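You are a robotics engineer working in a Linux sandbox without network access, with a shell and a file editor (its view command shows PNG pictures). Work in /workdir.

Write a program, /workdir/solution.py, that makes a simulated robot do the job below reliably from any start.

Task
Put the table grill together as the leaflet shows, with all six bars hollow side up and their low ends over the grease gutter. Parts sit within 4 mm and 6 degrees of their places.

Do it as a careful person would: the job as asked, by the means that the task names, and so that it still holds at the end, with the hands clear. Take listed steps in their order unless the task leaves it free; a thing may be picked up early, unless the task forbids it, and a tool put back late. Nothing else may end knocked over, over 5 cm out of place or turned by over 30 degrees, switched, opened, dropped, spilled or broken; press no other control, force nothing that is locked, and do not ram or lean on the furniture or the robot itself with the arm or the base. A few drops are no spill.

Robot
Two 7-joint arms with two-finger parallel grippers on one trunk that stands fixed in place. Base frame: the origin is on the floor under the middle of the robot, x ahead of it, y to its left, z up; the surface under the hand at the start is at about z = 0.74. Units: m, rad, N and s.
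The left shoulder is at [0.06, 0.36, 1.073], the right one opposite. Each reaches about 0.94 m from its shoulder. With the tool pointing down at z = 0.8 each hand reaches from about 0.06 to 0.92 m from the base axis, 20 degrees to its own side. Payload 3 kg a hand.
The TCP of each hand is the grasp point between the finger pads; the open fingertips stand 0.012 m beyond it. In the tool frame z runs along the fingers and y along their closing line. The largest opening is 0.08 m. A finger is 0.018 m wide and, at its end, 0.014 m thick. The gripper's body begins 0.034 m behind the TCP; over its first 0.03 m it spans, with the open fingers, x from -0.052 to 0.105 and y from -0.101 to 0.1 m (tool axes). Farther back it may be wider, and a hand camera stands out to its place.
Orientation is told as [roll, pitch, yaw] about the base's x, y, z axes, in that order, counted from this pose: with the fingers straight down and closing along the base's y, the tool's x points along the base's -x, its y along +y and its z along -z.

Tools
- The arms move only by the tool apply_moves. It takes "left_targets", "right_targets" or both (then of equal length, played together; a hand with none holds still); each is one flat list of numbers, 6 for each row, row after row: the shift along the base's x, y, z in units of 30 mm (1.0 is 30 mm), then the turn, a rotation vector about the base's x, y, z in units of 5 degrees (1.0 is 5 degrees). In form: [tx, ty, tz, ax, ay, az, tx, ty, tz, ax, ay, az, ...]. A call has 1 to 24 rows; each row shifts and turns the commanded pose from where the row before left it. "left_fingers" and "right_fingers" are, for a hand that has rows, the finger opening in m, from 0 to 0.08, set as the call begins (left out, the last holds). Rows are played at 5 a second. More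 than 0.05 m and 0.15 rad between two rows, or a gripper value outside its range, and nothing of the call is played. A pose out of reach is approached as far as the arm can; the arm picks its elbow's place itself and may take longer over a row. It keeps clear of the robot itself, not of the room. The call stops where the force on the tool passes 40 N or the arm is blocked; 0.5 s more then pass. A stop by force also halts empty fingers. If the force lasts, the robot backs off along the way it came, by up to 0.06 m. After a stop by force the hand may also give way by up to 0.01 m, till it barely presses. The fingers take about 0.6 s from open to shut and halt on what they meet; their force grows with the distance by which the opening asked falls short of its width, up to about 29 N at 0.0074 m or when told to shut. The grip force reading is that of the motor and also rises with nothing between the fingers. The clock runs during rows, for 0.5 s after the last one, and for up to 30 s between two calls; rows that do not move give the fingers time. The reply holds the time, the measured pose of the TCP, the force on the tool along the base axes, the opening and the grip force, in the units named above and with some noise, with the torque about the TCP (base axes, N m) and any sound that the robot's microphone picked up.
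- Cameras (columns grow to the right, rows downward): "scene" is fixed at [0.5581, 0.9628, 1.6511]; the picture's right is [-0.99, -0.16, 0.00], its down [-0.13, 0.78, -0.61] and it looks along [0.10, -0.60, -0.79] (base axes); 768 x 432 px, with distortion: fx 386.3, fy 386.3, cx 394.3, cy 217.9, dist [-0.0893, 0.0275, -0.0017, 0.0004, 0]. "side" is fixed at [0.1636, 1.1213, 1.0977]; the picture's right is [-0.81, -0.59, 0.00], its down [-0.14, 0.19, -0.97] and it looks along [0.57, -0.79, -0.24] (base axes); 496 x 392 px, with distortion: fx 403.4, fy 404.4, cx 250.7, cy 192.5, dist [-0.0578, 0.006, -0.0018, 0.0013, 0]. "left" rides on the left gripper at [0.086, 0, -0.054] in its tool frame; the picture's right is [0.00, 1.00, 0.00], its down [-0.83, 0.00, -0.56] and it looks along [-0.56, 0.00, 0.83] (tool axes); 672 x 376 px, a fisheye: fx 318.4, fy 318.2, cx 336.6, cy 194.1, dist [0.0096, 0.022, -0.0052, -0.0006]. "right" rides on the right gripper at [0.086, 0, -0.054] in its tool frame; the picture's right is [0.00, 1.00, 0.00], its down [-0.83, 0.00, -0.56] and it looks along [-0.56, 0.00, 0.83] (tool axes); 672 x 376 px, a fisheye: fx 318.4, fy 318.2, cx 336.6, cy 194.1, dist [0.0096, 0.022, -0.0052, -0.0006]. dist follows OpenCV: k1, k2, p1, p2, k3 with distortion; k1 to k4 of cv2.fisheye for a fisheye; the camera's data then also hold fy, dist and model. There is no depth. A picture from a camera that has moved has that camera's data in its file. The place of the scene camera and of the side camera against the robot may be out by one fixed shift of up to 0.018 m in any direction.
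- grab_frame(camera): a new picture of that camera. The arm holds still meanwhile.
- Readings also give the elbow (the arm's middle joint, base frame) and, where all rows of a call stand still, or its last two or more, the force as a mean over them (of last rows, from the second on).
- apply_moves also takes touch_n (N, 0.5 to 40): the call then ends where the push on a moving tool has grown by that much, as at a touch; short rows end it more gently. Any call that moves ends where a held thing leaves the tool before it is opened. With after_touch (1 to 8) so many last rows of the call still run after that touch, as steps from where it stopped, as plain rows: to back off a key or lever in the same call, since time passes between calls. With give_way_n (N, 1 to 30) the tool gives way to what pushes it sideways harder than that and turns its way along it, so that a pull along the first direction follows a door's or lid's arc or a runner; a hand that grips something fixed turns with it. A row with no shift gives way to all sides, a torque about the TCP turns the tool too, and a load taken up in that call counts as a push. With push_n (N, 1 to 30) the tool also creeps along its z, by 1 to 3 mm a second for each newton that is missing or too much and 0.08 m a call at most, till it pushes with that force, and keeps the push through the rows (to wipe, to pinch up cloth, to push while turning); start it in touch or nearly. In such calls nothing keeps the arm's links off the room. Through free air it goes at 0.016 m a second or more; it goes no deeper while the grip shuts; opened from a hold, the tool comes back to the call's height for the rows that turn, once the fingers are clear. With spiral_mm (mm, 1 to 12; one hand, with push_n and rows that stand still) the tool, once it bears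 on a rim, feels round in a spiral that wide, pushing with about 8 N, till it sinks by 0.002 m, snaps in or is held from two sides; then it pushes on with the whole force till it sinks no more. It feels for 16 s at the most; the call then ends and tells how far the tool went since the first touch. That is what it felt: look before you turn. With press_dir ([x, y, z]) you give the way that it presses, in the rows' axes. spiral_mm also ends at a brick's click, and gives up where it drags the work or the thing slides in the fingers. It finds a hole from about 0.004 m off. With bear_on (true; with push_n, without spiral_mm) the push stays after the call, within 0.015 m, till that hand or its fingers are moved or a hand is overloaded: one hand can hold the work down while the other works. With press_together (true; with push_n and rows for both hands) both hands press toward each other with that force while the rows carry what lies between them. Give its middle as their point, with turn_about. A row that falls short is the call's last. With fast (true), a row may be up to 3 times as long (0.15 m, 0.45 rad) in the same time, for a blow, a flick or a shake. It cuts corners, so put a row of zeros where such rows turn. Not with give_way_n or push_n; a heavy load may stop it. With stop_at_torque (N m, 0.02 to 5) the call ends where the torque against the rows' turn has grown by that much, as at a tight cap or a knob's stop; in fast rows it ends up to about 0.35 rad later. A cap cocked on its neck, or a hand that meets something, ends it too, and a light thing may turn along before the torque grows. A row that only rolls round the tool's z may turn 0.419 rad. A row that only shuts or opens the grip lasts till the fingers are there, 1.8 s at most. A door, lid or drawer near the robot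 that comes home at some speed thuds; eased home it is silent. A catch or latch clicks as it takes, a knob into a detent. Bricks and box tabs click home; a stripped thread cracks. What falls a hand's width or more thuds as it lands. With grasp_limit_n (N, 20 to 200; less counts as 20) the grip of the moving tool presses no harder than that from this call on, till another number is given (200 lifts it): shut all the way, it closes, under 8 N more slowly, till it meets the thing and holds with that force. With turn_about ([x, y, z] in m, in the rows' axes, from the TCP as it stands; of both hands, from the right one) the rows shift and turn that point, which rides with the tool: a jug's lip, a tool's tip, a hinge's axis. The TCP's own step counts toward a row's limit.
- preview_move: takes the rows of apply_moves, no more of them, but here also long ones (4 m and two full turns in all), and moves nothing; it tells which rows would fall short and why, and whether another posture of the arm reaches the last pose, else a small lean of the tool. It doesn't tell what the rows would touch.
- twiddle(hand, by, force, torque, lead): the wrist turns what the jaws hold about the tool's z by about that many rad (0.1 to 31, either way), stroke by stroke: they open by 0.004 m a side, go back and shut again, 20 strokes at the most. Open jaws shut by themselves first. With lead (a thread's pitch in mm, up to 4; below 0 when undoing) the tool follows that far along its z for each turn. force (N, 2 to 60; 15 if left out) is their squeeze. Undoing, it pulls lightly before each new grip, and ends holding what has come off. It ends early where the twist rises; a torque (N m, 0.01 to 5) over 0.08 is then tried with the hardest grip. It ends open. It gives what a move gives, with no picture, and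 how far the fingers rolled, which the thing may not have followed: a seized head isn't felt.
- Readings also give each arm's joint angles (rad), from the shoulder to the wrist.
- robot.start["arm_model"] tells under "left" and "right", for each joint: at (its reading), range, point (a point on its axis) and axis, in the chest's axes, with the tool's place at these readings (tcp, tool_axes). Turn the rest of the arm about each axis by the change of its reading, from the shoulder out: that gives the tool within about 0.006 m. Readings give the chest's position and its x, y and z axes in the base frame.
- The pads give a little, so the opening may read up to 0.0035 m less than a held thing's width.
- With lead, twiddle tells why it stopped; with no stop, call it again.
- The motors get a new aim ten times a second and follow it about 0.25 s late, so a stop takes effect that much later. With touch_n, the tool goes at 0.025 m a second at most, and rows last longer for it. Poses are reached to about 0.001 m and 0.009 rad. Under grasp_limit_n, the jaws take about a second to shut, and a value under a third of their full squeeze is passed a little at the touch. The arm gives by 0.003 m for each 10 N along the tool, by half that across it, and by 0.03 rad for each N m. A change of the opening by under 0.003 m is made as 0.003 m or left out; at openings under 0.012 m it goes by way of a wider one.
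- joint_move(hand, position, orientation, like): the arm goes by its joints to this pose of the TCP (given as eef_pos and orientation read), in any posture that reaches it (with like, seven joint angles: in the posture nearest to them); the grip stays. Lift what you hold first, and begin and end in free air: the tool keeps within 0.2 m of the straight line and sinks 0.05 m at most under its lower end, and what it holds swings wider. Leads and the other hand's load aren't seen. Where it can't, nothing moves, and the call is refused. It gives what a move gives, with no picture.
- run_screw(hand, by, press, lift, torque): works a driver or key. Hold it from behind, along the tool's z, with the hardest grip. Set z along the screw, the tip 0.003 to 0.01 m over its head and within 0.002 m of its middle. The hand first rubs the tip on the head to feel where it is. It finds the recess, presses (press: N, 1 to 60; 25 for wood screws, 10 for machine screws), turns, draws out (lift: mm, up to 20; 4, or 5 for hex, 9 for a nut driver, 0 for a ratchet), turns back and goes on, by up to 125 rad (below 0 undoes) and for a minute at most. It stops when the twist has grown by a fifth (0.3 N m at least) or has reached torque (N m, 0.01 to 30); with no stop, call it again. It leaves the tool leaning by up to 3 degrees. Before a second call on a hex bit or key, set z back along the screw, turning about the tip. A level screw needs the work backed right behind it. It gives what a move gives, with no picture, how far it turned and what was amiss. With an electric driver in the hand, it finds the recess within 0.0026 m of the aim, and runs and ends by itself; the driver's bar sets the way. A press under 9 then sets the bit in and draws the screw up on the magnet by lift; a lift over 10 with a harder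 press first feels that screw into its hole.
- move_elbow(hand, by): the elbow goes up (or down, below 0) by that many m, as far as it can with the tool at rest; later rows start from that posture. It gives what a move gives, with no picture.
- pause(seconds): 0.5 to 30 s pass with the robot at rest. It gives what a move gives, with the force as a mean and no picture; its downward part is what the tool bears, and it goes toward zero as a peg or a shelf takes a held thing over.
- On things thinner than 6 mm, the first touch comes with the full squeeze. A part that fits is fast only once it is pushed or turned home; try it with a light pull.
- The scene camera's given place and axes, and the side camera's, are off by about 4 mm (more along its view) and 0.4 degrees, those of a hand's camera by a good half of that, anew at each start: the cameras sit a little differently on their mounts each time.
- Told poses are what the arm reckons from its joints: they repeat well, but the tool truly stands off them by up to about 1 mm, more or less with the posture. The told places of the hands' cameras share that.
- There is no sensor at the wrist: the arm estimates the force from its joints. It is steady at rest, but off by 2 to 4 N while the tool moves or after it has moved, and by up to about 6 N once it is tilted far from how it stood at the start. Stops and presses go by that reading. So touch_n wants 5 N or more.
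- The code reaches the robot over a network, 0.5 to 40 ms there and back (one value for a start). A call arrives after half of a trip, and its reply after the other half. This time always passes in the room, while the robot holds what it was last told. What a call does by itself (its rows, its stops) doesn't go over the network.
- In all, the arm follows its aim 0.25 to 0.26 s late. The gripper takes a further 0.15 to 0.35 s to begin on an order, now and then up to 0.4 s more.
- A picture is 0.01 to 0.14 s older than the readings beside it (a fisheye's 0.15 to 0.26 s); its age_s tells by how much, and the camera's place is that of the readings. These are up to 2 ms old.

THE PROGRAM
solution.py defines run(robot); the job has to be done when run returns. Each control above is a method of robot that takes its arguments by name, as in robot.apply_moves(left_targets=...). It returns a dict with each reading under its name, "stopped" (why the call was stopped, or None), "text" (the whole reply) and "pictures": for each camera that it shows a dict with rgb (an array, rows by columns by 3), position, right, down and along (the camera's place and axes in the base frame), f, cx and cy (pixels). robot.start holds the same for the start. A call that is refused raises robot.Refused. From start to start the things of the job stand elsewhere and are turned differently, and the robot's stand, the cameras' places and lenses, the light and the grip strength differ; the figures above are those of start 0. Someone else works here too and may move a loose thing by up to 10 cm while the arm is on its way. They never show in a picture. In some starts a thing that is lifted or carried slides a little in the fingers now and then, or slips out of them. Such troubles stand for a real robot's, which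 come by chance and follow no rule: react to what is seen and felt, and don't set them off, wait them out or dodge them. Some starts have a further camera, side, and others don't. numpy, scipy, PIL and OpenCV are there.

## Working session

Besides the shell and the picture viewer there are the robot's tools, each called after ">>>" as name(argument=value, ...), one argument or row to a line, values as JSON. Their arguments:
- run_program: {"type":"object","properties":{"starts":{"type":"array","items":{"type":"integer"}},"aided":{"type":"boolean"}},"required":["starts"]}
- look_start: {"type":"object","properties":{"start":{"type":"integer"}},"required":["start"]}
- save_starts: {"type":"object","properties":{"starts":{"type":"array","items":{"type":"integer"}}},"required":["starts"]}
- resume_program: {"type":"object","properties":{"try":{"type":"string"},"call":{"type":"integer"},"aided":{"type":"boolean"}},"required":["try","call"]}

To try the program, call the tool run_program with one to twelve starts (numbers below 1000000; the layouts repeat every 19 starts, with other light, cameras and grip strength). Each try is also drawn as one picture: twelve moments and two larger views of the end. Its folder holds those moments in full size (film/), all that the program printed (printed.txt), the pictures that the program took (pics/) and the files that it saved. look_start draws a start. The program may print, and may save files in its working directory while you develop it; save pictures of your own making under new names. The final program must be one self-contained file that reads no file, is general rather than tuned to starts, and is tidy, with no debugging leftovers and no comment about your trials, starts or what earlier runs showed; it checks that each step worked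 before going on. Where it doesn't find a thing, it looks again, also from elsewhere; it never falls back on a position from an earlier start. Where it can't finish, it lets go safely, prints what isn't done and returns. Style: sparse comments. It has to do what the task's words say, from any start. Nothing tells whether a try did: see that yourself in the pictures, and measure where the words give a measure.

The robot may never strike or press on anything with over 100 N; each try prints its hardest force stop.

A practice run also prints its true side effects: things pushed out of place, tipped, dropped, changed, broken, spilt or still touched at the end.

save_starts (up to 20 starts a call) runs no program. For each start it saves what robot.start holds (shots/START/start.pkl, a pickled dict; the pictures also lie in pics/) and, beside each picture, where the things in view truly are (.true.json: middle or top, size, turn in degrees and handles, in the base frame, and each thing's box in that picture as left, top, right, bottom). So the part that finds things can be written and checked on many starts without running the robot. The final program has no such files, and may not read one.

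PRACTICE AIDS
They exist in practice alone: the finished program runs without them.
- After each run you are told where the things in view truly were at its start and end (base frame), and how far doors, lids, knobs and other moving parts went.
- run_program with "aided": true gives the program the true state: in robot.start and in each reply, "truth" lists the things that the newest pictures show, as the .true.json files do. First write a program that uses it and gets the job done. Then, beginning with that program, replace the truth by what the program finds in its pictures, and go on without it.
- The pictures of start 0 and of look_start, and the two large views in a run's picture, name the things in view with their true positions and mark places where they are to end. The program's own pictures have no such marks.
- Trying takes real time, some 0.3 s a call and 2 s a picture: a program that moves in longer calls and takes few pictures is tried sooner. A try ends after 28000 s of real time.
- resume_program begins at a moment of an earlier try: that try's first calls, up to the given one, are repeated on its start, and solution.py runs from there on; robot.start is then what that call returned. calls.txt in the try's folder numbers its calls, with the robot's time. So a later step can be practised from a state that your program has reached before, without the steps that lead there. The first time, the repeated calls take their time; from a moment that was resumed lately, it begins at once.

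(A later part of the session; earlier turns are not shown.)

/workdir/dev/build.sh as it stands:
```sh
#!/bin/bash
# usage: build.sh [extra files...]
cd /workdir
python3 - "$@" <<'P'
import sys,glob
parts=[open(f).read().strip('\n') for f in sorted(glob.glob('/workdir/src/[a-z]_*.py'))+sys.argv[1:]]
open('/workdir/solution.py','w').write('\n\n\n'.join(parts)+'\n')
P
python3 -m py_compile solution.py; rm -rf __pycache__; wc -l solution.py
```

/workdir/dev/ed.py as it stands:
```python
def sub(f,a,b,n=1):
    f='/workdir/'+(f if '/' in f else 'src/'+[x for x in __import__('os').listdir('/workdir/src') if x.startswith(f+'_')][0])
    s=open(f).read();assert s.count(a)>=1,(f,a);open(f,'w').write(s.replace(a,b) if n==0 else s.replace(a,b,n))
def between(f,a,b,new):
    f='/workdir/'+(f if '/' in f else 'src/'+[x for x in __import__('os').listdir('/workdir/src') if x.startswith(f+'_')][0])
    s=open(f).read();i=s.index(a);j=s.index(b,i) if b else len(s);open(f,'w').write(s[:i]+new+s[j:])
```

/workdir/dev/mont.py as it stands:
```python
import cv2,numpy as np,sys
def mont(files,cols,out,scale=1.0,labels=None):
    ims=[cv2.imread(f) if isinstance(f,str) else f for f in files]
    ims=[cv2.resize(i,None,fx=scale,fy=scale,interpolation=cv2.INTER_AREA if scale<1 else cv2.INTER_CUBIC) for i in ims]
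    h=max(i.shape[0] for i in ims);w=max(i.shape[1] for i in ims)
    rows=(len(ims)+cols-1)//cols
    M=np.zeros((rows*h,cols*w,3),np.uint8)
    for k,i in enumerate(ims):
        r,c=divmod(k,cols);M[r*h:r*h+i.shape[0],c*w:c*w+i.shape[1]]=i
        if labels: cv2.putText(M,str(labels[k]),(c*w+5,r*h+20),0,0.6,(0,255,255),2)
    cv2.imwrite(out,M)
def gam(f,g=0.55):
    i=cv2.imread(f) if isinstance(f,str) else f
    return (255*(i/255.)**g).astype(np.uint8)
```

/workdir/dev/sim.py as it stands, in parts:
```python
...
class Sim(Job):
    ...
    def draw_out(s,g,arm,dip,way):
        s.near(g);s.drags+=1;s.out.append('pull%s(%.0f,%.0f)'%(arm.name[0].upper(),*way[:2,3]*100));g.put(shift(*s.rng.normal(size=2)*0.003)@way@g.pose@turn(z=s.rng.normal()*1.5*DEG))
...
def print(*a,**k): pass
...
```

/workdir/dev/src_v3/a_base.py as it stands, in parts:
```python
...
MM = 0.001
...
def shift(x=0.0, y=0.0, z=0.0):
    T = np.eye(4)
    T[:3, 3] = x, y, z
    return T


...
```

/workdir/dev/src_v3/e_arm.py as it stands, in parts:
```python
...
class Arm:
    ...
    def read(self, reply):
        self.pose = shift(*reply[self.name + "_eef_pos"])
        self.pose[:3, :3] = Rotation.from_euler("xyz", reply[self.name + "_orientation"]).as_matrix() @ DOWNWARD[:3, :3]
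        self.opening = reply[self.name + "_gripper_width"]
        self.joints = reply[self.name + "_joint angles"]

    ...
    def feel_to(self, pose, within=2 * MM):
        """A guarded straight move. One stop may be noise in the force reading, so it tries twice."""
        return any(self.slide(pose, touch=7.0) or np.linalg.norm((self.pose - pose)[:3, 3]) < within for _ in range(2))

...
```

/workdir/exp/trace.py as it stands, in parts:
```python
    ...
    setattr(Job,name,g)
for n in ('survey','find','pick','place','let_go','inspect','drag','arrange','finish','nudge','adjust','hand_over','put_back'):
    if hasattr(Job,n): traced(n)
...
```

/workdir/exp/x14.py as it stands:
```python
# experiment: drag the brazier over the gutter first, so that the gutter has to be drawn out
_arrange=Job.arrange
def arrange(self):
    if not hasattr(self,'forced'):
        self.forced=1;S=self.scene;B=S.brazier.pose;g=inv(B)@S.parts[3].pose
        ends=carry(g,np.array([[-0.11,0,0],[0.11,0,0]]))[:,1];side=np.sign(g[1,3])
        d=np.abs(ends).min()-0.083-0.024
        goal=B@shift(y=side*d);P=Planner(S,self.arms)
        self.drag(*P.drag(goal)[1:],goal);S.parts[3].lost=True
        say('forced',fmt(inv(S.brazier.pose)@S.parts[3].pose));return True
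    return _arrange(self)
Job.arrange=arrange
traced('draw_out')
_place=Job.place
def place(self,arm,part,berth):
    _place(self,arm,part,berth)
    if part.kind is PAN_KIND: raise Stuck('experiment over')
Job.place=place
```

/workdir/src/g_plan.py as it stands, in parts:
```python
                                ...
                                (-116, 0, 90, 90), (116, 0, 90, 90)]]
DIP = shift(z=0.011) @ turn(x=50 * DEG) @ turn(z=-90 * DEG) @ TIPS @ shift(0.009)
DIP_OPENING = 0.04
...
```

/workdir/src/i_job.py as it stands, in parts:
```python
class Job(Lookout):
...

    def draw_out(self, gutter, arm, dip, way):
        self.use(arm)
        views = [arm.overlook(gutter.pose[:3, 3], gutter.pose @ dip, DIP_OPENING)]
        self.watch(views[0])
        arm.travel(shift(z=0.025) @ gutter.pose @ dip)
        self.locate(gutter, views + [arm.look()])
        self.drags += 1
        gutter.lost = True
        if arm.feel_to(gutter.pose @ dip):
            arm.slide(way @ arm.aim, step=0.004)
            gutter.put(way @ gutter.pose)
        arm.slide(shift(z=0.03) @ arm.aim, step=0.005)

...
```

View /workdir/dev/m1.png

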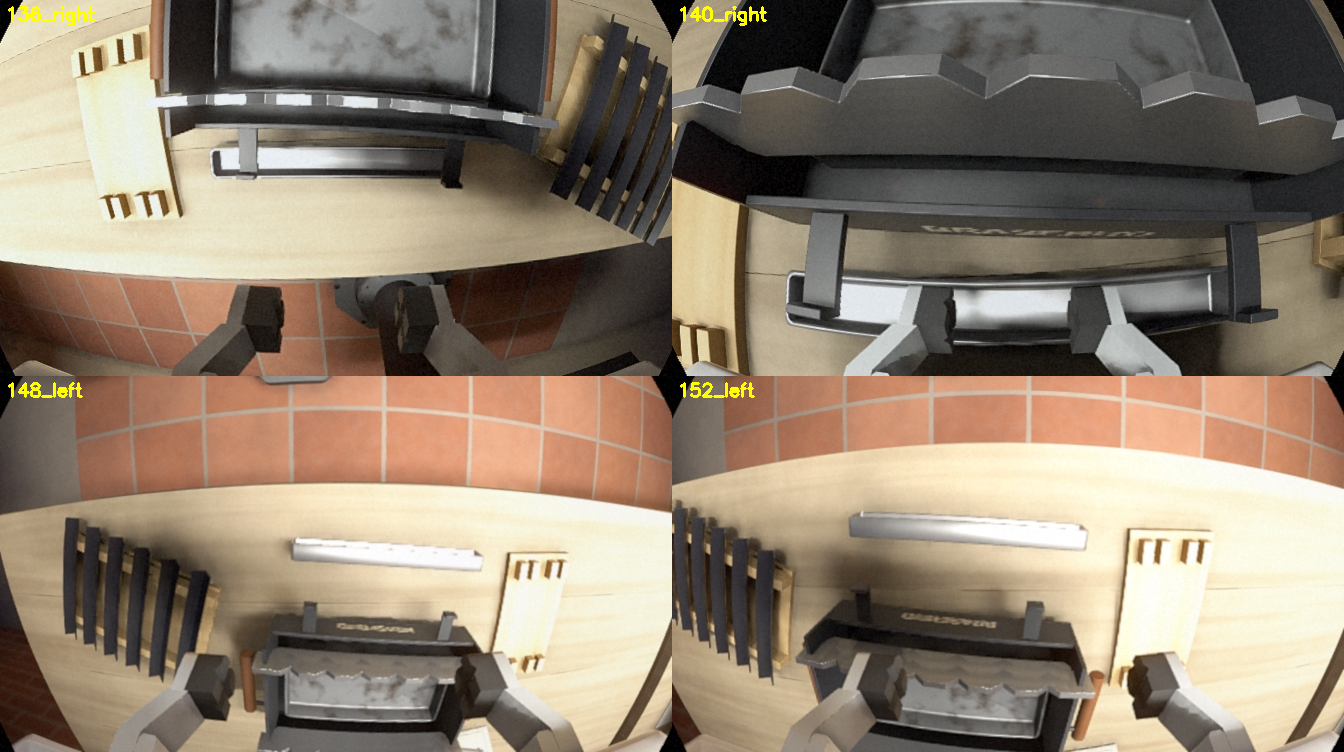

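```bash
cd /workdir && cat > exp/raw1.py <<'E'
import numpy as np
DEEP=0.0
def run(robot):
    def go(d,n,**k):
        rows=[list(np.array(d)/0.03/n)+[0,0,0]]*n+[[0]*6]*2
        return robot.apply_moves(right_targets=np.ravel(rows).tolist(),**k)
    def state(tag,r):
        t=[t for t in robot.grab_frame(camera='right')['truth'] if 'gutter' in t['name']]
        print(tag,r.get('stopped') and r['stopped'][:30],np.round(np.array(r['right_eef_pos'])*1000,1),r['right_contact_force'],t and (np.round(np.array(t[0]['centre'])*1000,1),t[0]['tilt']))
    u=np.array([-0.998,0.07,0])
    state('start',robot.start)
    state('down',go([0,0,-0.025-DEEP],3,touch_n=7.0))
    for k in range(4): state('pull',go(u*0.0112,3))
    state('up',go([0,0,0.03],7))
E
cp exp/raw1.py solution.py
```

```text
(no output)
```

>>> resume_program(
  try="050_start318",
  call=113,
  aided=true,
)

```text
start 318: the program ran to its end; ended at 265 s after 13 calls; force stops 0; side effects: none; picture: runs/051_start318/film.png
truly, at the start (base frame, m): table brazier middle [0.743, 0.167, 0.789], turned -95.0 degrees; coal pan middle [0.788, 0.637, 0.754], turned 116.0 degrees; grease gutter middle [0.569, 0.191, 0.75], turned -93.0 degrees; notched rail middle [0.69, 0.423, 0.771], turned 2.0 degrees; notched rail middle [0.691, 0.373, 0.771], turned 2.0 degrees; grill bar middle [0.701, -0.059, 0.769], turned -112.0 degrees; grill bar middle [0.687, -0.096, 0.769], turned -112.0 degrees; grill bar middle [0.672, -0.133, 0.769], turned -112.0 degrees; grill bar middle [0.657, -0.171, 0.769], turned -112.0 degrees; grill bar middle [0.642, -0.208, 0.769], turned -112.0 degrees; grill bar middle [0.628, -0.245, 0.769], turned -112.0 degrees; notched block middle [0.664, -0.152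, 0.754], turned -112.0 degrees; slotted block middle [0.691, 0.398, 0.752], turned -88.0 degrees
truly, at the end (base frame, m): table brazier middle [0.743, 0.167, 0.789], turned -95.0 degrees; coal pan middle [0.76, 0.166, 0.778], turned 85.0 degrees; grease gutter middle [0.609, 0.19, 0.75], turned -93.0 degrees; notched rail middle [0.701, 0.171, 0.823], turned -95.0 degrees; notched rail middle [0.821, 0.16, 0.831], turned -95.0 degrees; grill bar middle [0.701, -0.059, 0.769], turned -112.0 degrees; grill bar middle [0.687, -0.096, 0.769], turned -112.0 degrees; grill bar middle [0.672, -0.133, 0.769], turned -112.0 degrees; grill bar middle [0.657, -0.171, 0.769], turned -112.0 degrees; grill bar middle [0.642, -0.208, 0.769], turned -112.0 degrees; grill bar middle [0.628, -0.245, 0.769], turned -112.0 degrees; slotted block middle [0.691, 0.397, 0.752], turned -89.0 degrees; notched block middle [0.664, -0.152, 0.754], turned -112.0 degrees; leaflet middle [1.026, 0.189, 0.873], turned -82.0 degrees
start None [645.6 186.1 791.6] [-1.0, 0.2, 4.2] (array([647., 187., 750.]), 0)
down None [645.7 186.1 766.4] [-0.4, 1.8, 5.0] (array([647., 187., 750.]), 0)
pull None [635.1 187.3 767.5] [2.0, 2.5, 5.3] (array([641., 187., 751.]), 3)
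pull None [623.6 187.7 767. ] [1.3, 2.6, 2.2] (array([629., 188., 750.]), 0)
pull None [613.  189.2 767. ] [0.6, 1.2, 5.5] (array([620., 189., 753.]), 14)
pull None [601.7 189.7 766.7] [1.3, 1.9, 2.5] (array([610., 190., 755.]), 23)
up None [601.8 189.8 796.9] [-0.5, 1.3, 3.3] (array([609., 190., 750.]), 0)
```

```bash
cd /workdir && cat > exp/raw1.py <<'E'
import numpy as np
def run(robot):
    def go(d,n,**k):
        rows=[list(np.array(d)/0.03/n)+[0,0,0]]*n+[[0]*6]*2
        return robot.apply_moves(right_targets=np.ravel(rows).tolist(),**k)
    def gut(): return [t for t in robot.grab_frame(camera='right')['truth'] if 'gutter' in t['name']][0]
    def state(tag,r):
        t=gut()
        return '%s%s z%.1f F%.0f,%.0f dx%.0f tilt%.0f'%(tag,'!' if r.get('stopped') else '',r['right_eef_pos'][2]*1000,r['right_contact_force'][0],r['right_contact_force'][2],(t['centre'][0]-r['right_eef_pos'][0])*1000,t['tilt'])
    u=np.array([-0.998,0.07,0]);p0=np.array(robot.start['right_eef_pos']);g0=np.array(gut()['centre']);p=p0
    for deep in (0.005,0.004,0.003,0.002,0.007,0.004):
        g=np.array(gut()['centre']);d=(p0+(g-g0)*[1,1,0])-p
        go(d,3);o=[deep]
        o.append(state('down',go([0,0,-0.025-deep],3,touch_n=7.0)))
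        o.append(state('pull',go(u*0.03,8)));o.append(state('pull',go(u*0.03,8)))
        o.append(state('back',go(-u*0.06,15)))
        r=go([0,0,0.03],7);p=np.array(r['right_eef_pos']);o.append(state('up',r));print(*o,sep=' | ')
E
cp exp/raw1.py solution.py
```

```text
(no output)
```

>>> resume_program(
  try="050_start318",
  call=113,
  aided=true,
)

```text
start 318: the program ran to its end; ended at 346 s after 73 calls; force stops 0; side effects: none; picture: runs/052_start318/film.png
truly, at the start (base frame, m): table brazier middle [0.743, 0.167, 0.789], turned -95.0 degrees; coal pan middle [0.788, 0.637, 0.754], turned 116.0 degrees; grease gutter middle [0.569, 0.191, 0.75], turned -93.0 degrees; notched rail middle [0.69, 0.423, 0.771], turned 2.0 degrees; notched rail middle [0.691, 0.373, 0.771], turned 2.0 degrees; grill bar middle [0.701, -0.059, 0.769], turned -112.0 degrees; grill bar middle [0.687, -0.096, 0.769], turned -112.0 degrees; grill bar middle [0.672, -0.133, 0.769], turned -112.0 degrees; grill bar middle [0.657, -0.171, 0.769], turned -112.0 degrees; grill bar middle [0.642, -0.208, 0.769], turned -112.0 degrees; grill bar middle [0.628, -0.245, 0.769], turned -112.0 degrees; notched block middle [0.664, -0.152, 0.754], turned -112.0 degrees; slotted block middle [0.691, 0.398, 0.752], turned -88.0 degrees
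truly, at the end (base frame, m): table brazier middle [0.743, 0.167, 0.789], turned -95.0 degrees; coal pan middle [0.76, 0.166, 0.778], turned 85.0 degrees; grease gutter middle [0.649, 0.189, 0.75], turned -93.0 degrees; notched rail middle [0.701, 0.171, 0.823], turned -95.0 degrees; notched rail middle [0.821, 0.16, 0.831], turned -95.0 degrees; grill bar middle [0.701, -0.059, 0.769], turned -112.0 degrees; grill bar middle [0.687, -0.096, 0.769], turned -112.0 degrees; grill bar middle [0.672, -0.133, 0.769], turned -112.0 degrees; grill bar middle [0.657, -0.171, 0.769], turned -112.0 degrees; grill bar middle [0.642, -0.208, 0.769], turned -112.0 degrees; grill bar middle [0.628, -0.245, 0.769], turned -112.0 degrees; slotted block middle [0.691, 0.397, 0.752], turned -89.0 degrees; notched block middle [0.664, -0.152, 0.754], turned -112.0 degrees; leaflet middle [1.026, 0.189, 0.873], turned -82.0 degrees
0.005 | down z764.1 F-1,9 dx2 tilt0 | pull z763.9 F3,8 dx2 tilt1 | pull z763.9 F4,9 dx3 tilt1 | back z763.7 F-2,6 dx1 tilt0 | up z791.7 F1,2 dx1 tilt0
0.004 | down! z764.1 F0,4 dx2 tilt0 | pull z764.2 F2,3 dx2 tilt0 | pull z764.5 F2,5 dx3 tilt4 | back z764.0 F-3,4 dx2 tilt0 | up z793.9 F-1,1 dx1 tilt0
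0.003 | down z764.0 F-1,6 dx2 tilt0 | pull z764.2 F3,6 dx2 tilt0 | pull z764.5 F3,6 dx3 tilt2 | back z764.4 F-2,4 dx2 tilt1 | up z793.7 F-1,1 dx1 tilt0
0.002 | down z764.6 F-2,3 dx1 tilt0 | pull z765.1 F2,5 dx3 tilt0 | pull z765.1 F1,3 dx3 tilt0 | back z764.7 F-2,3 dx1 tilt0 | up z794.7 F-0,2 dx1 tilt0
0.007 | down! z764.1 F-1,4 dx1 tilt0 | pull z764.3 F0,2 dx2 tilt0 | pull z764.2 F2,5 dx2 tilt0 | back z764.0 F-2,2 dx2 tilt0 | up z793.8 F-0,-0 dx2 tilt0
0.004 | down z763.8 F-1,4 dx1 tilt0 | pull z763.9 F2,4 dx1 tilt0 | pull z764.2 F2,8 dx3 tilt2 | back z763.9 F-4,7 dx2 tilt0 | up z792.5 F-0,2 dx1 tilt0
```

```bash
cd /workdir && python3 - <<'E'
import sys;sys.path.insert(0,'dev')
from ed import *
sub('c','DIP = shift(z=0.011) @','DIP = shift(z=0.007) @')
sub('i','''        if arm.feel_to(gutter.pose @ dip):
''','''        if arm.feel_to(gutter.pose @ dip, 4 * MM):
''')
sub('i','''    def draw_out(self, gutter, arm, dip, way):
''','''    def draw_out(self, gutter, arm, dip, way):
        """Pulls the gutter into the open. The fingertips bear on both its rims, which keeps it from tipping."""
''')
E
dev/build.sh; cd dev; OMP_NUM_THREADS=1 python3 sim.py gutter:14:1 gutter:3:2 gutter:13:2 gutter:16:2 > s1.txt & OMP_NUM_THREADS=1 python3 sim.py gutter:6:3 gutter:5:4 gutter:6:5 gutter:16:5 ; wait; cat s1.txt; cd ..; cat runs/0[2345]*/printed.txt | grep -E "^Trying|^Stopping" | sort | uniq -c | sort -rn; grep -l "could not be found" runs/0[2345]*/printed.txt
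```

```text
1526 solution.py
gutter:6:3 ok [gutter +7 +2] pullR(-7,-1) g-L dragL(-6,-2) c0L r1L r0L g0L 16s
gutter:5:4 ok [gutter +9 -1] pullR(-6,1) g-L dragL(-18,4) c0L r0L r1L g0L 14s
gutter:6:5 ok [gutter +6 +4] pullL(-7,-2) g-L dragL(-18,-0) c0L r1L r0L g0L 13s
gutter:16:5 ok [gutter +7 +2] pullL(-4,-1) g-L dragL(-20,2) c0L r0L r1L g0L 13s
gutter:14:1 ok c0L r1L r0L [gutter +8 +1] pullR(-6,1) g0R 7s
gutter:3:2 ok [gutter +6 +6] pullR(-7,0) g-L dragL(-10,-2) c0L r1L r0L g0R 17s
gutter:13:2 ok dragL(-8,-2) c0L r1L r0L [gutter +5 -6] pullR(-6,0) g0R 9s
gutter:16:2 ok [gutter +8 +2] pullL(-6,-2) g-L dragL(-20,4) c0L r0L r1L g0L 12s
     26 Trying again: the fingers did not get hold of the bar.
     25 Trying again: no arm can take a rail to its place.
     14 Trying again: the gutter has left the fingers.
     11 Trying again: the gutter is no longer where it was.
      9 Stopping: experiment over.
      8 Trying again: the rail did not go home.
      8 Trying again: the left arm was stopped on its way.
      8 Trying again: the bar is no longer where it was.
      7 Trying again: the rail has left the fingers.
      7 Trying again: the brazier is no longer where it was.
      4 Trying again: the coal pan is no longer where it was.
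      4 Trying again: the coal pan has left the fingers.
      3 Trying again: the gutter did not go home.
      3 Stopping: too many steps went wrong.
      2 Trying again: the bar did not go home.
      1 Trying again: the right arm was stopped on its way.
      1 Stopping: the rail could not be found.
      1 Stopping: the gutter could not be found.
      1 Stopping: no arm can take a rail to its place.
      1 Stopping: enough.
runs/020_start104/printed.txt
runs/038_start314159/printed.txt
runs/050_start318/printed.txtTraceback (most recent call last):
  File "<stdin>", line 3, in <module>
  File "/workdir/dev/ed.py", line 3, in sub
    s=open(f).read();assert s.count(a)>=1,(f,a);open(f,'w').write(s.replace(a,b) if n==0 else s.replace(a,b,n))
                            ^^^^^^^^^^^^^
AssertionError: ('/workdir/src/c_parts.py', 'DIP = shift(z=0.011) @')
```

```bash
cd /workdir && ls runs/050_start320/pics | grep png | sed 's/.png//;s/_left/L/;s/_right/R/' | tr '\n' ' '
```

```text
000L 000R 000_scene 000_side 001L 002R 006L 008L 010L 014R 017R 019R 023L 027R 031L 034L 037L 040L 044L 051L 055L 059L 063L 067L 071L 075L 079L 083L 087L 090L 102L 104L 107L 109L 113L 120L 123L 128L 131L 135L 139L 143L 146L 150L 154L 158L 169L 171L 173L 176L 179L 186L 189L 192L 196L 200L 203L 207L 210L 215L 218L 222L 234L 236L 238L 240L 244L 250L 253L 257L 261L 264L 273L 275L 279L 285L 288L 291L 296L 298L 301L 307L 311L 314L 318L 320L 323L 330L 333L 336L 340L 344R 347R 353R 356R 359R 364R 367L 370L 377L 380L 383L 387L 389L 392L 399L 402L 405L 409L 411L 414L 420L 424L 427L 431L 433L 436L 443R 447R 453R 456R 459R 463R 465R 469R 475R 478R 481R 485R 487R 490R 497R 500R 503R 507R 509R 
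```

```bash
cd /workdir && python3 - <<'E'
import sys;sys.path.insert(0,'dev')
from ed import *
sub('g','DIP = shift(z=0.011) @','DIP = shift(z=0.007) @')
sub('i','''        if arm.feel_to(gutter.pose @ dip):
''','''        if arm.feel_to(gutter.pose @ dip, 4 * MM):
''')
sub('i','''    def draw_out(self, gutter, arm, dip, way):
''','''    def draw_out(self, gutter, arm, dip, way):
        """Pulls the gutter into the open. The fingertips bear on both its rims, which keeps it from tipping."""
''')
E
dev/build.sh; cd dev; OMP_NUM_THREADS=1 python3 sim.py gutter:14:1 gutter:3:2 gutter:13:2 gutter:16:2 > s1.txt & OMP_NUM_THREADS=1 python3 sim.py gutter:6:3 gutter:5:4 gutter:6:5 gutter:16:5 ; wait; cat s1.txt
python3 -c "
from mont import *
P='../runs/050_start320/pics/';n=['123_left','128_left','131_left','135_left','139_left','143_left']
mont([gam(P+x+'.png',0.7) for x in n],2,'m1.png',1.0,n)"
```

```text
1527 solution.py
gutter:6:3 ok [gutter +7 +2] pullR(-7,-1) g-L dragL(-6,-2) c0L r1L r0L g0L 14s
gutter:5:4 ok [gutter +9 -1] pullR(-6,1) g-L dragL(-18,4) c0L r0L r1L g0L 14s
gutter:6:5 ok [gutter +6 +4] pullL(-7,-2) g-L dragL(-18,-0) c0L r1L r0L g0L 12s
gutter:16:5 ok [gutter +7 +2] pullL(-4,-1) g-L dragL(-20,2) c0L r0L r1L g0L 13s
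gutter:14:1 ok c0L r1L r0L [gutter +8 +1] pullR(-6,1) g0R 7s
gutter:3:2 ok [gutter +6 +6] pullR(-7,0) g-L dragL(-10,-2) c0L r1L r0L g0R 17s
gutter:13:2 ok dragL(-8,-2) c0L r1L r0L [gutter +5 -6] pullR(-6,0) g0R 9s
gutter:16:2 ok [gutter +8 +2] pullL(-6,-2) g-L dragL(-20,4) c0L r0L r1L g0L 13s
```

View /workdir/dev/m1.png

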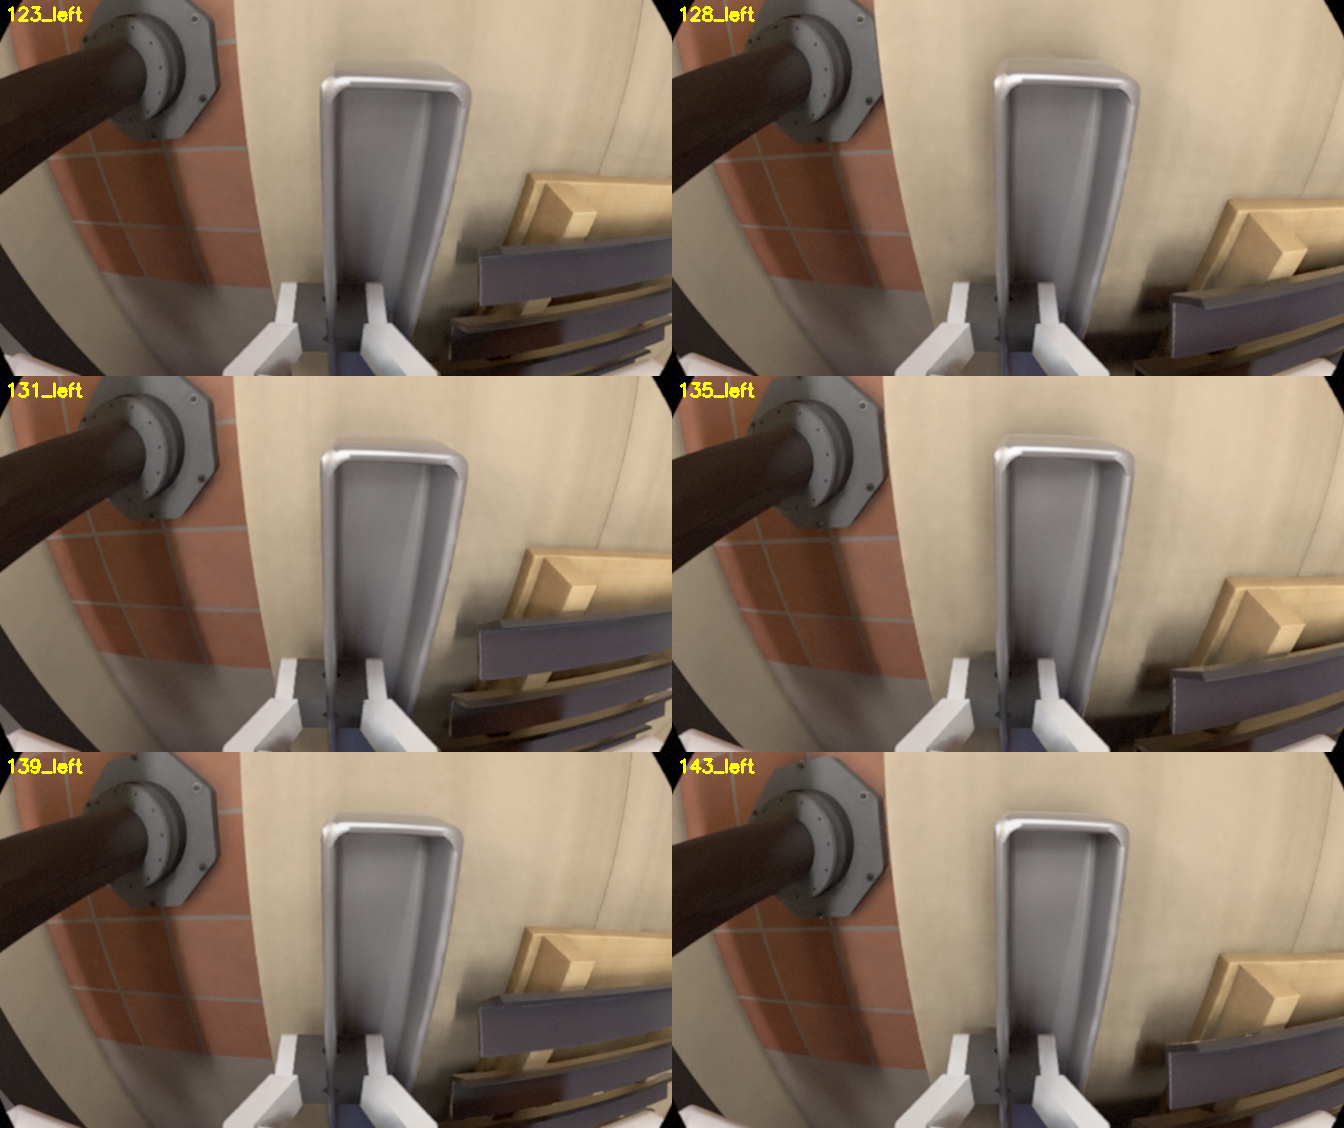

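```bash
cd /workdir && sed -i "s/'hand_over','put_back'/'draw_out','put_back'/" exp/trace.py && sed -i "/^traced('draw_out')/d" exp/x14.py && dev/build.sh exp/common.py exp/trace.py
```

```text
1647 solution.py
```

>>> run_program(
  starts=[318,320],
  aided=true,
)

```text
start 318: the program ran to its end; ended at 485 s after 246 calls; force stops 0; side effects: none; picture: runs/053_start318/film.png
truly, at the start (base frame, m): table brazier middle [0.743, 0.167, 0.789], turned -95.0 degrees; coal pan middle [0.788, 0.637, 0.754], turned 116.0 degrees; grease gutter middle [0.569, 0.191, 0.75], turned -93.0 degrees; notched rail middle [0.69, 0.423, 0.771], turned 2.0 degrees; notched rail middle [0.691, 0.373, 0.771], turned 2.0 degrees; grill bar middle [0.701, -0.059, 0.769], turned -112.0 degrees; grill bar middle [0.687, -0.096, 0.769], turned -112.0 degrees; grill bar middle [0.672, -0.133, 0.769], turned -112.0 degrees; grill bar middle [0.657, -0.171, 0.769], turned -112.0 degrees; grill bar middle [0.642, -0.208, 0.769], turned -112.0 degrees; grill bar middle [0.628, -0.245, 0.769], turned -112.0 degrees; notched block middle [0.664, -0.152, 0.754], turned -112.0 degrees; slotted block middle [0.691, 0.398, 0.752], turned -88.0 degrees
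truly, at the end (base frame, m): table brazier middle [0.743, 0.167, 0.789], turned -95.0 degrees; coal pan middle [0.76, 0.166, 0.778], turned 85.0 degrees; grease gutter middle [0.663, 0.175, 0.808], turned -95.0 degrees; notched rail middle [0.701, 0.171, 0.823], turned -95.0 degrees; notched rail middle [0.821, 0.16, 0.831], turned -95.0 degrees; grill bar middle [0.74, 0.077, 0.846], turned 85.0 degrees; grill bar middle [0.75, 0.184, 0.846], turned -95.0 degrees; grill bar middle [0.753, 0.22, 0.846], turned -95.0 degrees; grill bar middle [0.746, 0.148, 0.846], turned -95.0 degrees; grill bar middle [0.757, 0.256, 0.846], turned -95.0 degrees; grill bar middle [0.743, 0.113, 0.846], turned -95.0 degrees; slotted block middle [0.691, 0.398, 0.752], turned -89.0 degrees
The grill is put together.
real 387 cpu 45

start 320: the program ran to its end; ended at 592 s after 317 calls; force stops 0; side effects: none; picture: runs/053_start320/film.png
truly, at the start (base frame, m): table brazier middle [0.809, 0.235, 0.789], turned -87.0 degrees; coal pan middle [0.776, 0.673, 0.754], turned -128.0 degrees; grease gutter middle [0.628, 0.2, 0.75], turned 113.0 degrees; notched rail middle [0.756, 0.506, 0.771], turned -6.0 degrees; notched rail middle [0.751, 0.456, 0.771], turned -6.0 degrees; grill bar middle [0.694, 0.019, 0.769], turned -90.0 degrees; grill bar middle [0.694, -0.021, 0.769], turned -90.0 degrees; grill bar middle [0.694, -0.061, 0.769], turned -90.0 degrees; grill bar middle [0.694, -0.101, 0.769], turned -90.0 degrees; grill bar middle [0.694, -0.141, 0.769], turned -90.0 degrees; grill bar middle [0.694, -0.181, 0.769], turned -90.0 degrees; notched block middle [0.694, -0.081, 0.754], turned -90.0 degrees
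truly, at the end (base frame, m): table brazier middle [0.61, 0.255, 0.789], turned -87.0 degrees; coal pan middle [0.628, 0.257, 0.778], turned -87.0 degrees; grease gutter middle [0.529, 0.251, 0.808], turned 93.0 degrees; notched rail middle [0.569, 0.253, 0.823], turned -87.0 degrees; notched rail middle [0.688, 0.258, 0.831], turned -87.0 degrees; grill bar middle [0.616, 0.237, 0.846], turned -88.0 degrees; grill bar middle [0.615, 0.273, 0.846], turned -88.0 degrees; grill bar middle [0.611, 0.345, 0.846], turned -88.0 degrees; grill bar middle [0.613, 0.309, 0.846], turned -88.0 degrees; grill bar middle [0.618, 0.201, 0.846], turned -88.0 degrees; grill bar middle [0.62, 0.166, 0.846], turned -88.0 degrees
Trying again: the gutter is no longer where it was.
The grill is put together.
real 488 cpu 57
```

```bash
cd /workdir && grep -E "^pick|^place|^drag|^draw|!!" runs/053_start320/trace.txt | cut -c1-130 | head -8; grep -A40 "^place left gutter berth(None" runs/053_start320/trace.txt | grep -E "truth|play" | cut -c1-150| head; cd dev; python3 -c "
from mont import *
P='../runs/050_start320/pics/';n=['044','051','055','059','063','067','087','090','113','120','154','158','179','186','189','222']
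mont([gam(P+x+'_left.png',0.7)[:,140:530] for x in n],4,'m1.png',0.8,n)"
```

```text
pick left gutter [36.  12.5 19. ] [180.  -0.   0.] berth(None None [562.  -31.9 740. ] [ 0.  0. 90.]) call 29 t 64 cpu 26 q [0.2 0
place left gutter berth(None None [562.  -31.9 740. ] [ 0.  0. 90.]) call 38 t 76 cpu 26 q [ 0.1  0.5  0.1  2.2 -0.1  0.5 -0.8] [-
drag left [  0. -81.  57.] [  0. 180.   0.] [628.2 255.  742.2] [  0.   -0.  -87.2] call 77 t 125 cpu 30 q [ 0.4  0.7  0.2  1.9 -0
pick left coal pan [-21.9 -53.5  25.8] [  -0. -170.   -0.] berth(brazier 0 [ 0.  0. 24.] [0. 0. 0.]) call 90 t 147 cpu 32 q [ 0.  
place left coal pan berth(brazier 0 [ 0.  0. 24.] [0. 0. 0.]) call 99 t 160 cpu 33 q [-0.6  1.   0.2  1.3 -0.3  0.7 -2.5] [-0.1 -0
pick left rail [-0.  0. 30.] [  0. 180.   0.] berth(brazier 1 [  0. -60.  62.] [0. 0. 0.]) call 111 t 180 cpu 33 q [-0.   0.3  0.3
place left rail berth(brazier 1 [  0. -60.  62.] [0. 0. 0.]) call 120 t 193 cpu 34 q [-0.2  0.8  0.   1.5 -0.   0.8 -0.3] [-0.1 -0
pick left rail [-0.  0. 30.] [  0. 180.   0.] berth(brazier 0 [ 0. 60. 70.] [0. 0. 0.]) call 132 t 215 cpu 35 q [-0.1  0.1  0.4  2
   truth held 15 gutter [-34.9  12.9  10.1] off [ 1.1 -0.4 -0.5] tilt 0 h 20
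       play 42 left ok 7.0 miss [ 0.1 -0.  -0.1] [-0.3  0.1  0.1] F [ 1.5  0.4 -2.3] w 2.6
   truth held 16 gutter [-35.   12.5  10.1] off [ 0.9 -0.1 -4.5] tilt 2 h 28
       play 45 left STOP 7.0 miss [ 0.1 -0.1 -3.2] [-0.  -0.5  0.1] F [ 0.6  0.8 -0.7] w 2.6
       play 46 left STOP 7.0 miss [-0.   0.  -3.2] [-0.  -0.5  0.1] F [0.  1.3 0.4] w 2.6
   truth held 17 gutter [-34.9  12.3   9. ] off [ 1.2 -0.  -3.2] tilt 0 h 20
       play 49 left ok 7.0 miss [-0.   0.1  0.1] [-0.1 -0.2  0.3] F [ 0.  -0.5 -1.7] w 2.6
   truth held 18 gutter [-34.7  12.4   9. ] off [ 1.1 -0.1 -3.4] tilt 1 h 23
       play 52 left STOP 7.0 miss [-0.1  0.3 -3.5] [-0.1 -0.6 -0.1] F [ 1.5 -0.3  0. ] w 2.6
       play 53 left STOP 7.0 miss [-0.3  0.6 -3.6] [-0.1 -0.4 -0. ] F [ 0.6 -0.3 -1.1] w 2.6
```

View /workdir/dev/m1.png

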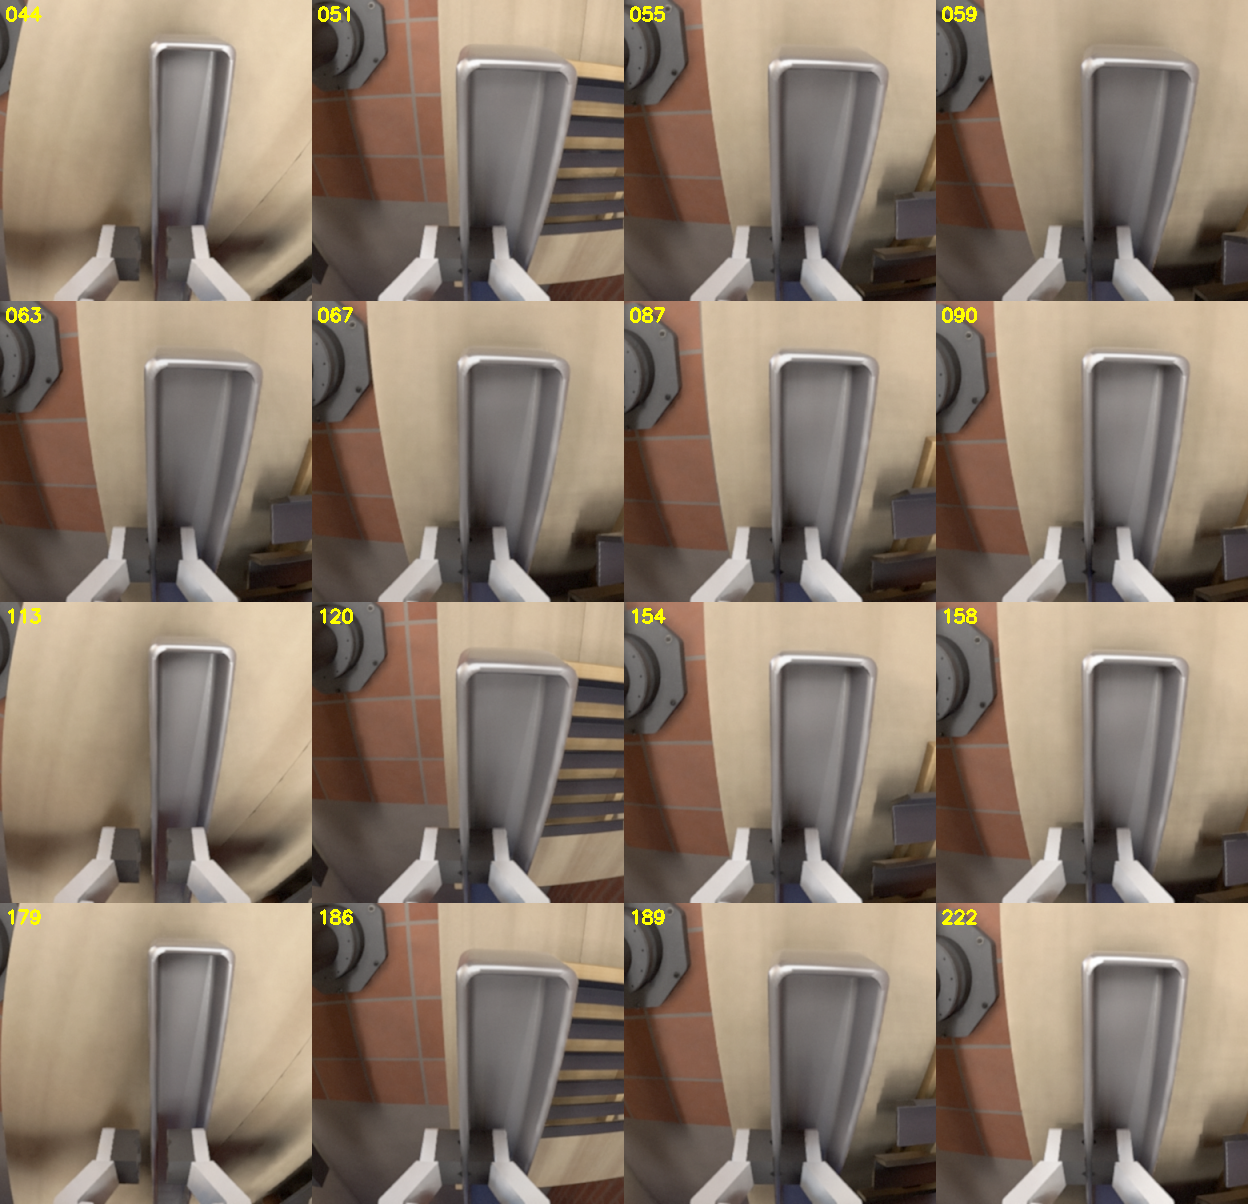

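```bash
cd /workdir && grep -A62 "^place left gutter berth(None" runs/053_start320/trace.txt | grep -E "truth|fit|let_go" | cut -c1-125 | head -32; sed -n '/^class Fit/,/^class [A-EG-Z]/p' src/d_vision.py | head -90
```

```text
   truth held 15 gutter [-34.9  12.9  10.1] off [ 1.1 -0.4 -0.5] tilt 0 h 20
     fit gutter v [15] d [ 0.8 -0.3  1. ] [-0.8 -0.3  0.1] sup 0.92 n 74 m 1.67
     fit gutter v [15] d [-0.  0.  4.] [-0.5  1.8 -0.1] sup 0.99 n 74 m 1.95
     fit bar stand+ v [15] d [0.7 0.3 1.5] [-0. -0.  0.] sup 0.94 n 335 m 1.93
   truth held 16 gutter [-35.   12.5  10.1] off [ 0.9 -0.1 -4.5] tilt 2 h 28
     fit gutter v [16] d [-0.   0.1 -0.2] [0.2 0.  0. ] sup 0.90 n 74 m 1.62
     fit gutter v [16] d [-0.2  0.2 -0.2] [0.6 0.3 0. ] sup 0.93 n 74 m 1.75
   truth held 17 gutter [-34.9  12.3   9. ] off [ 1.2 -0.  -3.2] tilt 0 h 20
     fit gutter v [17] d [ 0.2 -0.   0.3] [-0.1  0.5 -0.1] sup 0.94 n 74 m 1.79
     fit gutter v [17] d [ 0.  -0.2  1. ] [-0.4  1.2 -0.1] sup 0.94 n 74 m 1.80
   truth held 18 gutter [-34.7  12.4   9. ] off [ 1.1 -0.1 -3.4] tilt 1 h 23
     fit gutter v [18] d [-0.   0.1 -0.1] [0.2 0.2 0.1] sup 0.81 n 74 m 1.26
     fit gutter v [18] d [-1.1  0.1  2.3] [-0.1  2.5 -0. ] sup 0.94 n 72 m 1.80
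   truth held 19 gutter [-34.9  12.5   6.8] off [ 1.6 -0.3 -3.5] tilt 0 h 20
     fit gutter v [19] d [ 0.7  0.  -0.2] [ 0.3  0.4 -0.1] sup 0.90 n 74 m 1.62
     fit gutter v [19] d [-0.5 -0.2  2. ] [-0.3  3.2 -0.1] sup 0.96 n 74 m 1.83
   truth held 20 gutter [-35.7  12.7   6.8] off [ 1.1 -0.4 -5.5] tilt 3 h 33
     fit gutter v [20] d [ 0.3  0.1 -0.2] [ 0.1 -0.3  0.1] sup 1.00 n 63 m 1.97
     fit gutter v [20] d [ 0.9  0.4 -1.7] [ 1.3 -1.9  0.2] sup 1.00 n 65 m 1.97
   truth held 21 gutter [-35.1  12.2   4.9] off [ 1.2  0.  -3.3] tilt 0 h 20
     fit gutter v [21] d [ 0.3  0.  -0.2] [ 0.1  0.1 -0.1] sup 0.93 n 65 m 1.66
     fit gutter v [21] d [ 0.3 -0.2 -0.7] [-0.8  0.1 -0.2] sup 0.93 n 65 m 1.66
   truth held 22 gutter [-35.2  12.6   4.8] off [ 0.7 -0.4 -3.1] tilt 1 h 23
     fit gutter v [22] d [ 0.1  0.  -0.1] [ 0.1 -0.2  0.1] sup 1.00 n 63 m 1.97
     fit gutter v [22] d [ 0.4  0.2 -1.1] [ 1.  -1.2  0.2] sup 1.00 n 71 m 1.98
   truth held 23 gutter [-35.4  12.8   4.8] off [ 0.4 -0.6 -3. ] tilt 0 h 20
     fit gutter v [23] d [-0.  -0.  -0.1] [ 0.1  0.1 -0.1] sup 0.93 n 65 m 1.66
     fit gutter v [23] d [-0.1 -0.2 -0.4] [-0.6  0.2 -0.1] sup 0.93 n 65 m 1.66
   truth held 24 gutter [-35.4  12.2   4.7] off [ 0.4  0.  -2.7] tilt 1 h 22
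     fit gutter v [24] d [ 0.1 -0.  -0.1] [ 0.1 -0.2  0.1] sup 1.00 n 63 m 1.97
     fit gutter v [24] d [ 0.4  0.2 -1.1] [ 0.9 -1.2  0.2] sup 1.00 n 71 m 1.98
   truth held 25 gutter [-35.1  12.1   4.6] off [ 0.6  0.1 -2.5] tilt 0 h 20
class Fit:
    """The pose near a guess at which a shape's edges lie best on those in the views. The support is the share of
    edges found; the merit adds that share among the edges that fix the shape lengthwise."""

    def __init__(self, shape, guess, views, doubt, blockers=(), reach=16, pivot=np.eye(4)):
        self.pose, self.support, self.merit, self.count = guess, 0.0, 0.0, 0
        for radius in (reach, 3.0, 2.5, 2.0, 2.0):
            edges = [Edges(view, shape, self.pose, radius, blockers) for view in views]
            motion = np.vstack([e.motion(self.pose @ pivot) for e in edges])
            if len(motion) < 12:
                return
            if radius == reach:
                step = best_move(edges, motion, doubt)
            else:
                step = solve(edges, motion, radius, doubt, to_vector(inv(guess @ pivot) @ self.pose @ pivot))
            self.pose = self.pose @ pivot @ from_vector(step) @ inv(pivot)
        weights, matches = np.hstack([(e.weight, e.matches()) for e in edges])
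        crossing = weights * np.abs(np.concatenate([unit(e.gain) for e in edges]) @ self.pose[:3, 0])
        self.count, self.support = weights.sum(), weights @ matches / weights.sum()
        self.merit = self.support + (crossing @ matches + 0.5) / (crossing.sum() + 1)


def calibrate(views):
    """Corrects a hand camera's mount from where the fingertips show. Tells whether they were found."""
    mount, told, error = views[0].mount, views[0].mount.copy(), np.zeros(6)
    doubt = spread(3, 3, 4, 0.15, 0.15, 0.15)
    for radius, share in ((44, 1.0), (12, 0.4), (3.0, None), (2.0, None), (1.5, None)):
        profiles = []
        for view in views:
            points, tangents, outward = fingertip_edges(view.opening)
            axes = view.tool[:3, :3].T
            profiles.append(Profiles(view, carry(view.tool, points), tangents @ axes, outward @ axes, radius))
            profiles[-1].expect(outward.any(1), 0.2)
        motion = -np.vstack([p.motion(view.pose) for p, view in zip(profiles, views)])
        error += best_move(profiles, motion, share * doubt) if share else solve(profiles, motion, radius, doubt, error)
        mount[:] = told @ from_vector(error)
    return np.mean([p.matches() for p in profiles]) > 0.8


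class Plan:
```

```bash
cd /workdir && cat > dev/t53.py <<'E'
import re,glob,numpy as np,collections
R=[]
num=lambda s:np.array(s.split(),float)
for f in sorted(glob.glob('/workdir/runs/0[345]*/trace.txt')):
    L=open(f).read().split('\n');first=True
    for i,l in enumerate(L[:-2]):
        if l.startswith('pick'): first=True;touched=False
        if 'STOP' in l: touched=True
        m=re.match(r'\s+truth held (\d+) (.+?) \[(.*?)\] off \[(.*?)\] tilt (\d+)',l)
        if not m: continue
        F=[re.match(r'\s+fit \w+ v \[(\d+)\] d \[(.*?)\] \[(.*?)\] sup (\S+) n (\d+) m (\S+)',x) for x in L[i+1:i+3]]
        if not all(F) or int(F[0][5])<=15: continue
        R.append(dict(f=f.split('/')[-2],v=int(m[1]),name=m[2],off=num(m[4]),tilt=int(m[5]),first=first,touched=touched,d=[num(x[2]) for x in F],r=[num(x[3]) for x in F],m=[float(x[6]) for x in F]));first=False
print(len(R))
for r in R:
    j=r['d'][1]-r['d'][0];g=r['m'][1]-r['m'][0]
    if g>0.1+0.04*abs(j[0]) and (np.abs(j).max()>1.2):
        e=[np.linalg.norm((r['off']-d)) for d in r['d']]
        print(r['f'][:12],r['v'],r['name'][:4],'F' if r['first'] else '-','T' if r['touched'] else '-','off',r['off'],'jump',j.round(1),'pitch',round(r['r'][1][1]-r['r'][0][1],1),'gain %.2f'%g,'err %.1f>%.1f'%tuple(e),'BAD' if e[1]>e[0]+0.7 else '')
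E
python3 dev/t53.py > dev/o.txt; head -1 dev/o.txt; wc -l dev/o.txt; grep -c BAD dev/o.txt; sed 's/  */ /g;s/_start/:/' dev/o.txt | cut -c1-130 | tail -50
```

```text
1385
22 dev/o.txt
12
1385
033:139 15 gutt - - off [ 0.6 -0.1 -0.3] jump [ 2.2 -0.1 -0.6] pitch 0.9 gain 0.44 err 0.7>1.6 BAD
033:141 53 bar - - off [ 2.5 -0.6 -3.6] jump [ 1.6 0. -4.3] pitch -4.6 gain 0.19 err 4.3>1.3 
033:142 13 gutt F - off [0.3 0.2 0.2] jump [ 0.8 -0.1 2. ] pitch -1.8 gain 0.20 err 0.5>2.5 BAD
033:145 17 coal - - off [-1.2 -0.2 -4.1] jump [-2. 0.8 -4.7] pitch 2.9 gain 0.25 err 6.2>1.3 
033:146 70 bar F - off [-1.6 -0.4 -4.9] jump [-3.8 0. -4.6] pitch 6.3 gain 0.26 err 6.6>1.0 
033:147 69 bar - - off [-0.2 -0. -0.1] jump [ 1.4 -0.1 -0.1] pitch 0.0 gain 0.22 err 0.4>1.7 BAD
034:147 67 bar F - off [ 0.1 0.7 -0.1] jump [-1.3 0. -0.2] pitch 0.0 gain 0.19 err 0.6>1.3 
035:149 13 gutt F - off [-1.2 0. 0.3] jump [ 0.5 -0.1 1.7] pitch -1.2 gain 0.20 err 0.7>2.2 BAD
035:149 14 gutt - - off [-0.6 -0.1 -0.3] jump [ 1.4 -0.1 3.2] pitch -2.8 gain 0.52 err 0.9>4.4 BAD
035:153 65 bar - T off [-0. -0.5 -0.5] jump [-0.3 0.1 1.6] pitch -1.0 gain 0.19 err 0.7>2.2 BAD
039:215 107 rail F - off [ 1.1 -0.2 -1. ] jump [-1.4 0.1 -0.4] pitch 0.2 gain 0.17 err 1.6>2.9 BAD
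039:215 126 rail - - off [ 1.4 -0.1 6.5] jump [ 0.9 -0.7 3.6] pitch -2.4 gain 0.14 err 6.6>3.0 
039:215 127 rail - - off [2.3 0.9 5.8] jump [-0.1 -0.5 3.4] pitch -2.1 gain 0.17 err 6.1>3.5 
039:215 129 rail - T off [2.2 0.2 3.3] jump [-0.8 0. 1.8] pitch 1.0 gain 0.27 err 3.7>2.8 
041:170 70 bar - - off [-3. -0.1 -3.1] jump [-1.3 -0.2 -3.2] pitch 3.4 gain 0.29 err 3.4>0.3 
041:216 47 bar F - off [ 0.8 0.1 -3.9] jump [ 2.7 0.3 -4.3] pitch -3.8 gain 0.27 err 4.9>0.6 
043:315 35 gutt - - off [-1.1 -0.6 -0.5] jump [2.5 0.8 3.8] pitch -3.2 gain 0.31 err 1.2>5.7 BAD
044:187 23 gutt - - off [-0.3 -0.1 -0.3] jump [-0.1 3.2 2.5] pitch 0.5 gain 0.30 err 0.7>3.5 BAD
053:320 15 gutt F - off [ 1.1 -0.4 -0.5] jump [-0.8 0.3 3. ] pitch 2.1 gain 0.28 err 1.5>4.6 BAD
053:320 18 gutt - T off [ 1.1 -0.1 -3.4] jump [-1.1 0. 2.4] pitch 2.3 gain 0.54 err 3.5>6.1 BAD
053:320 19 gutt - T off [ 1.6 -0.3 -3.5] jump [-1.2 -0.2 2.2] pitch 2.8 gain 0.21 err 3.4>5.9 BAD
```

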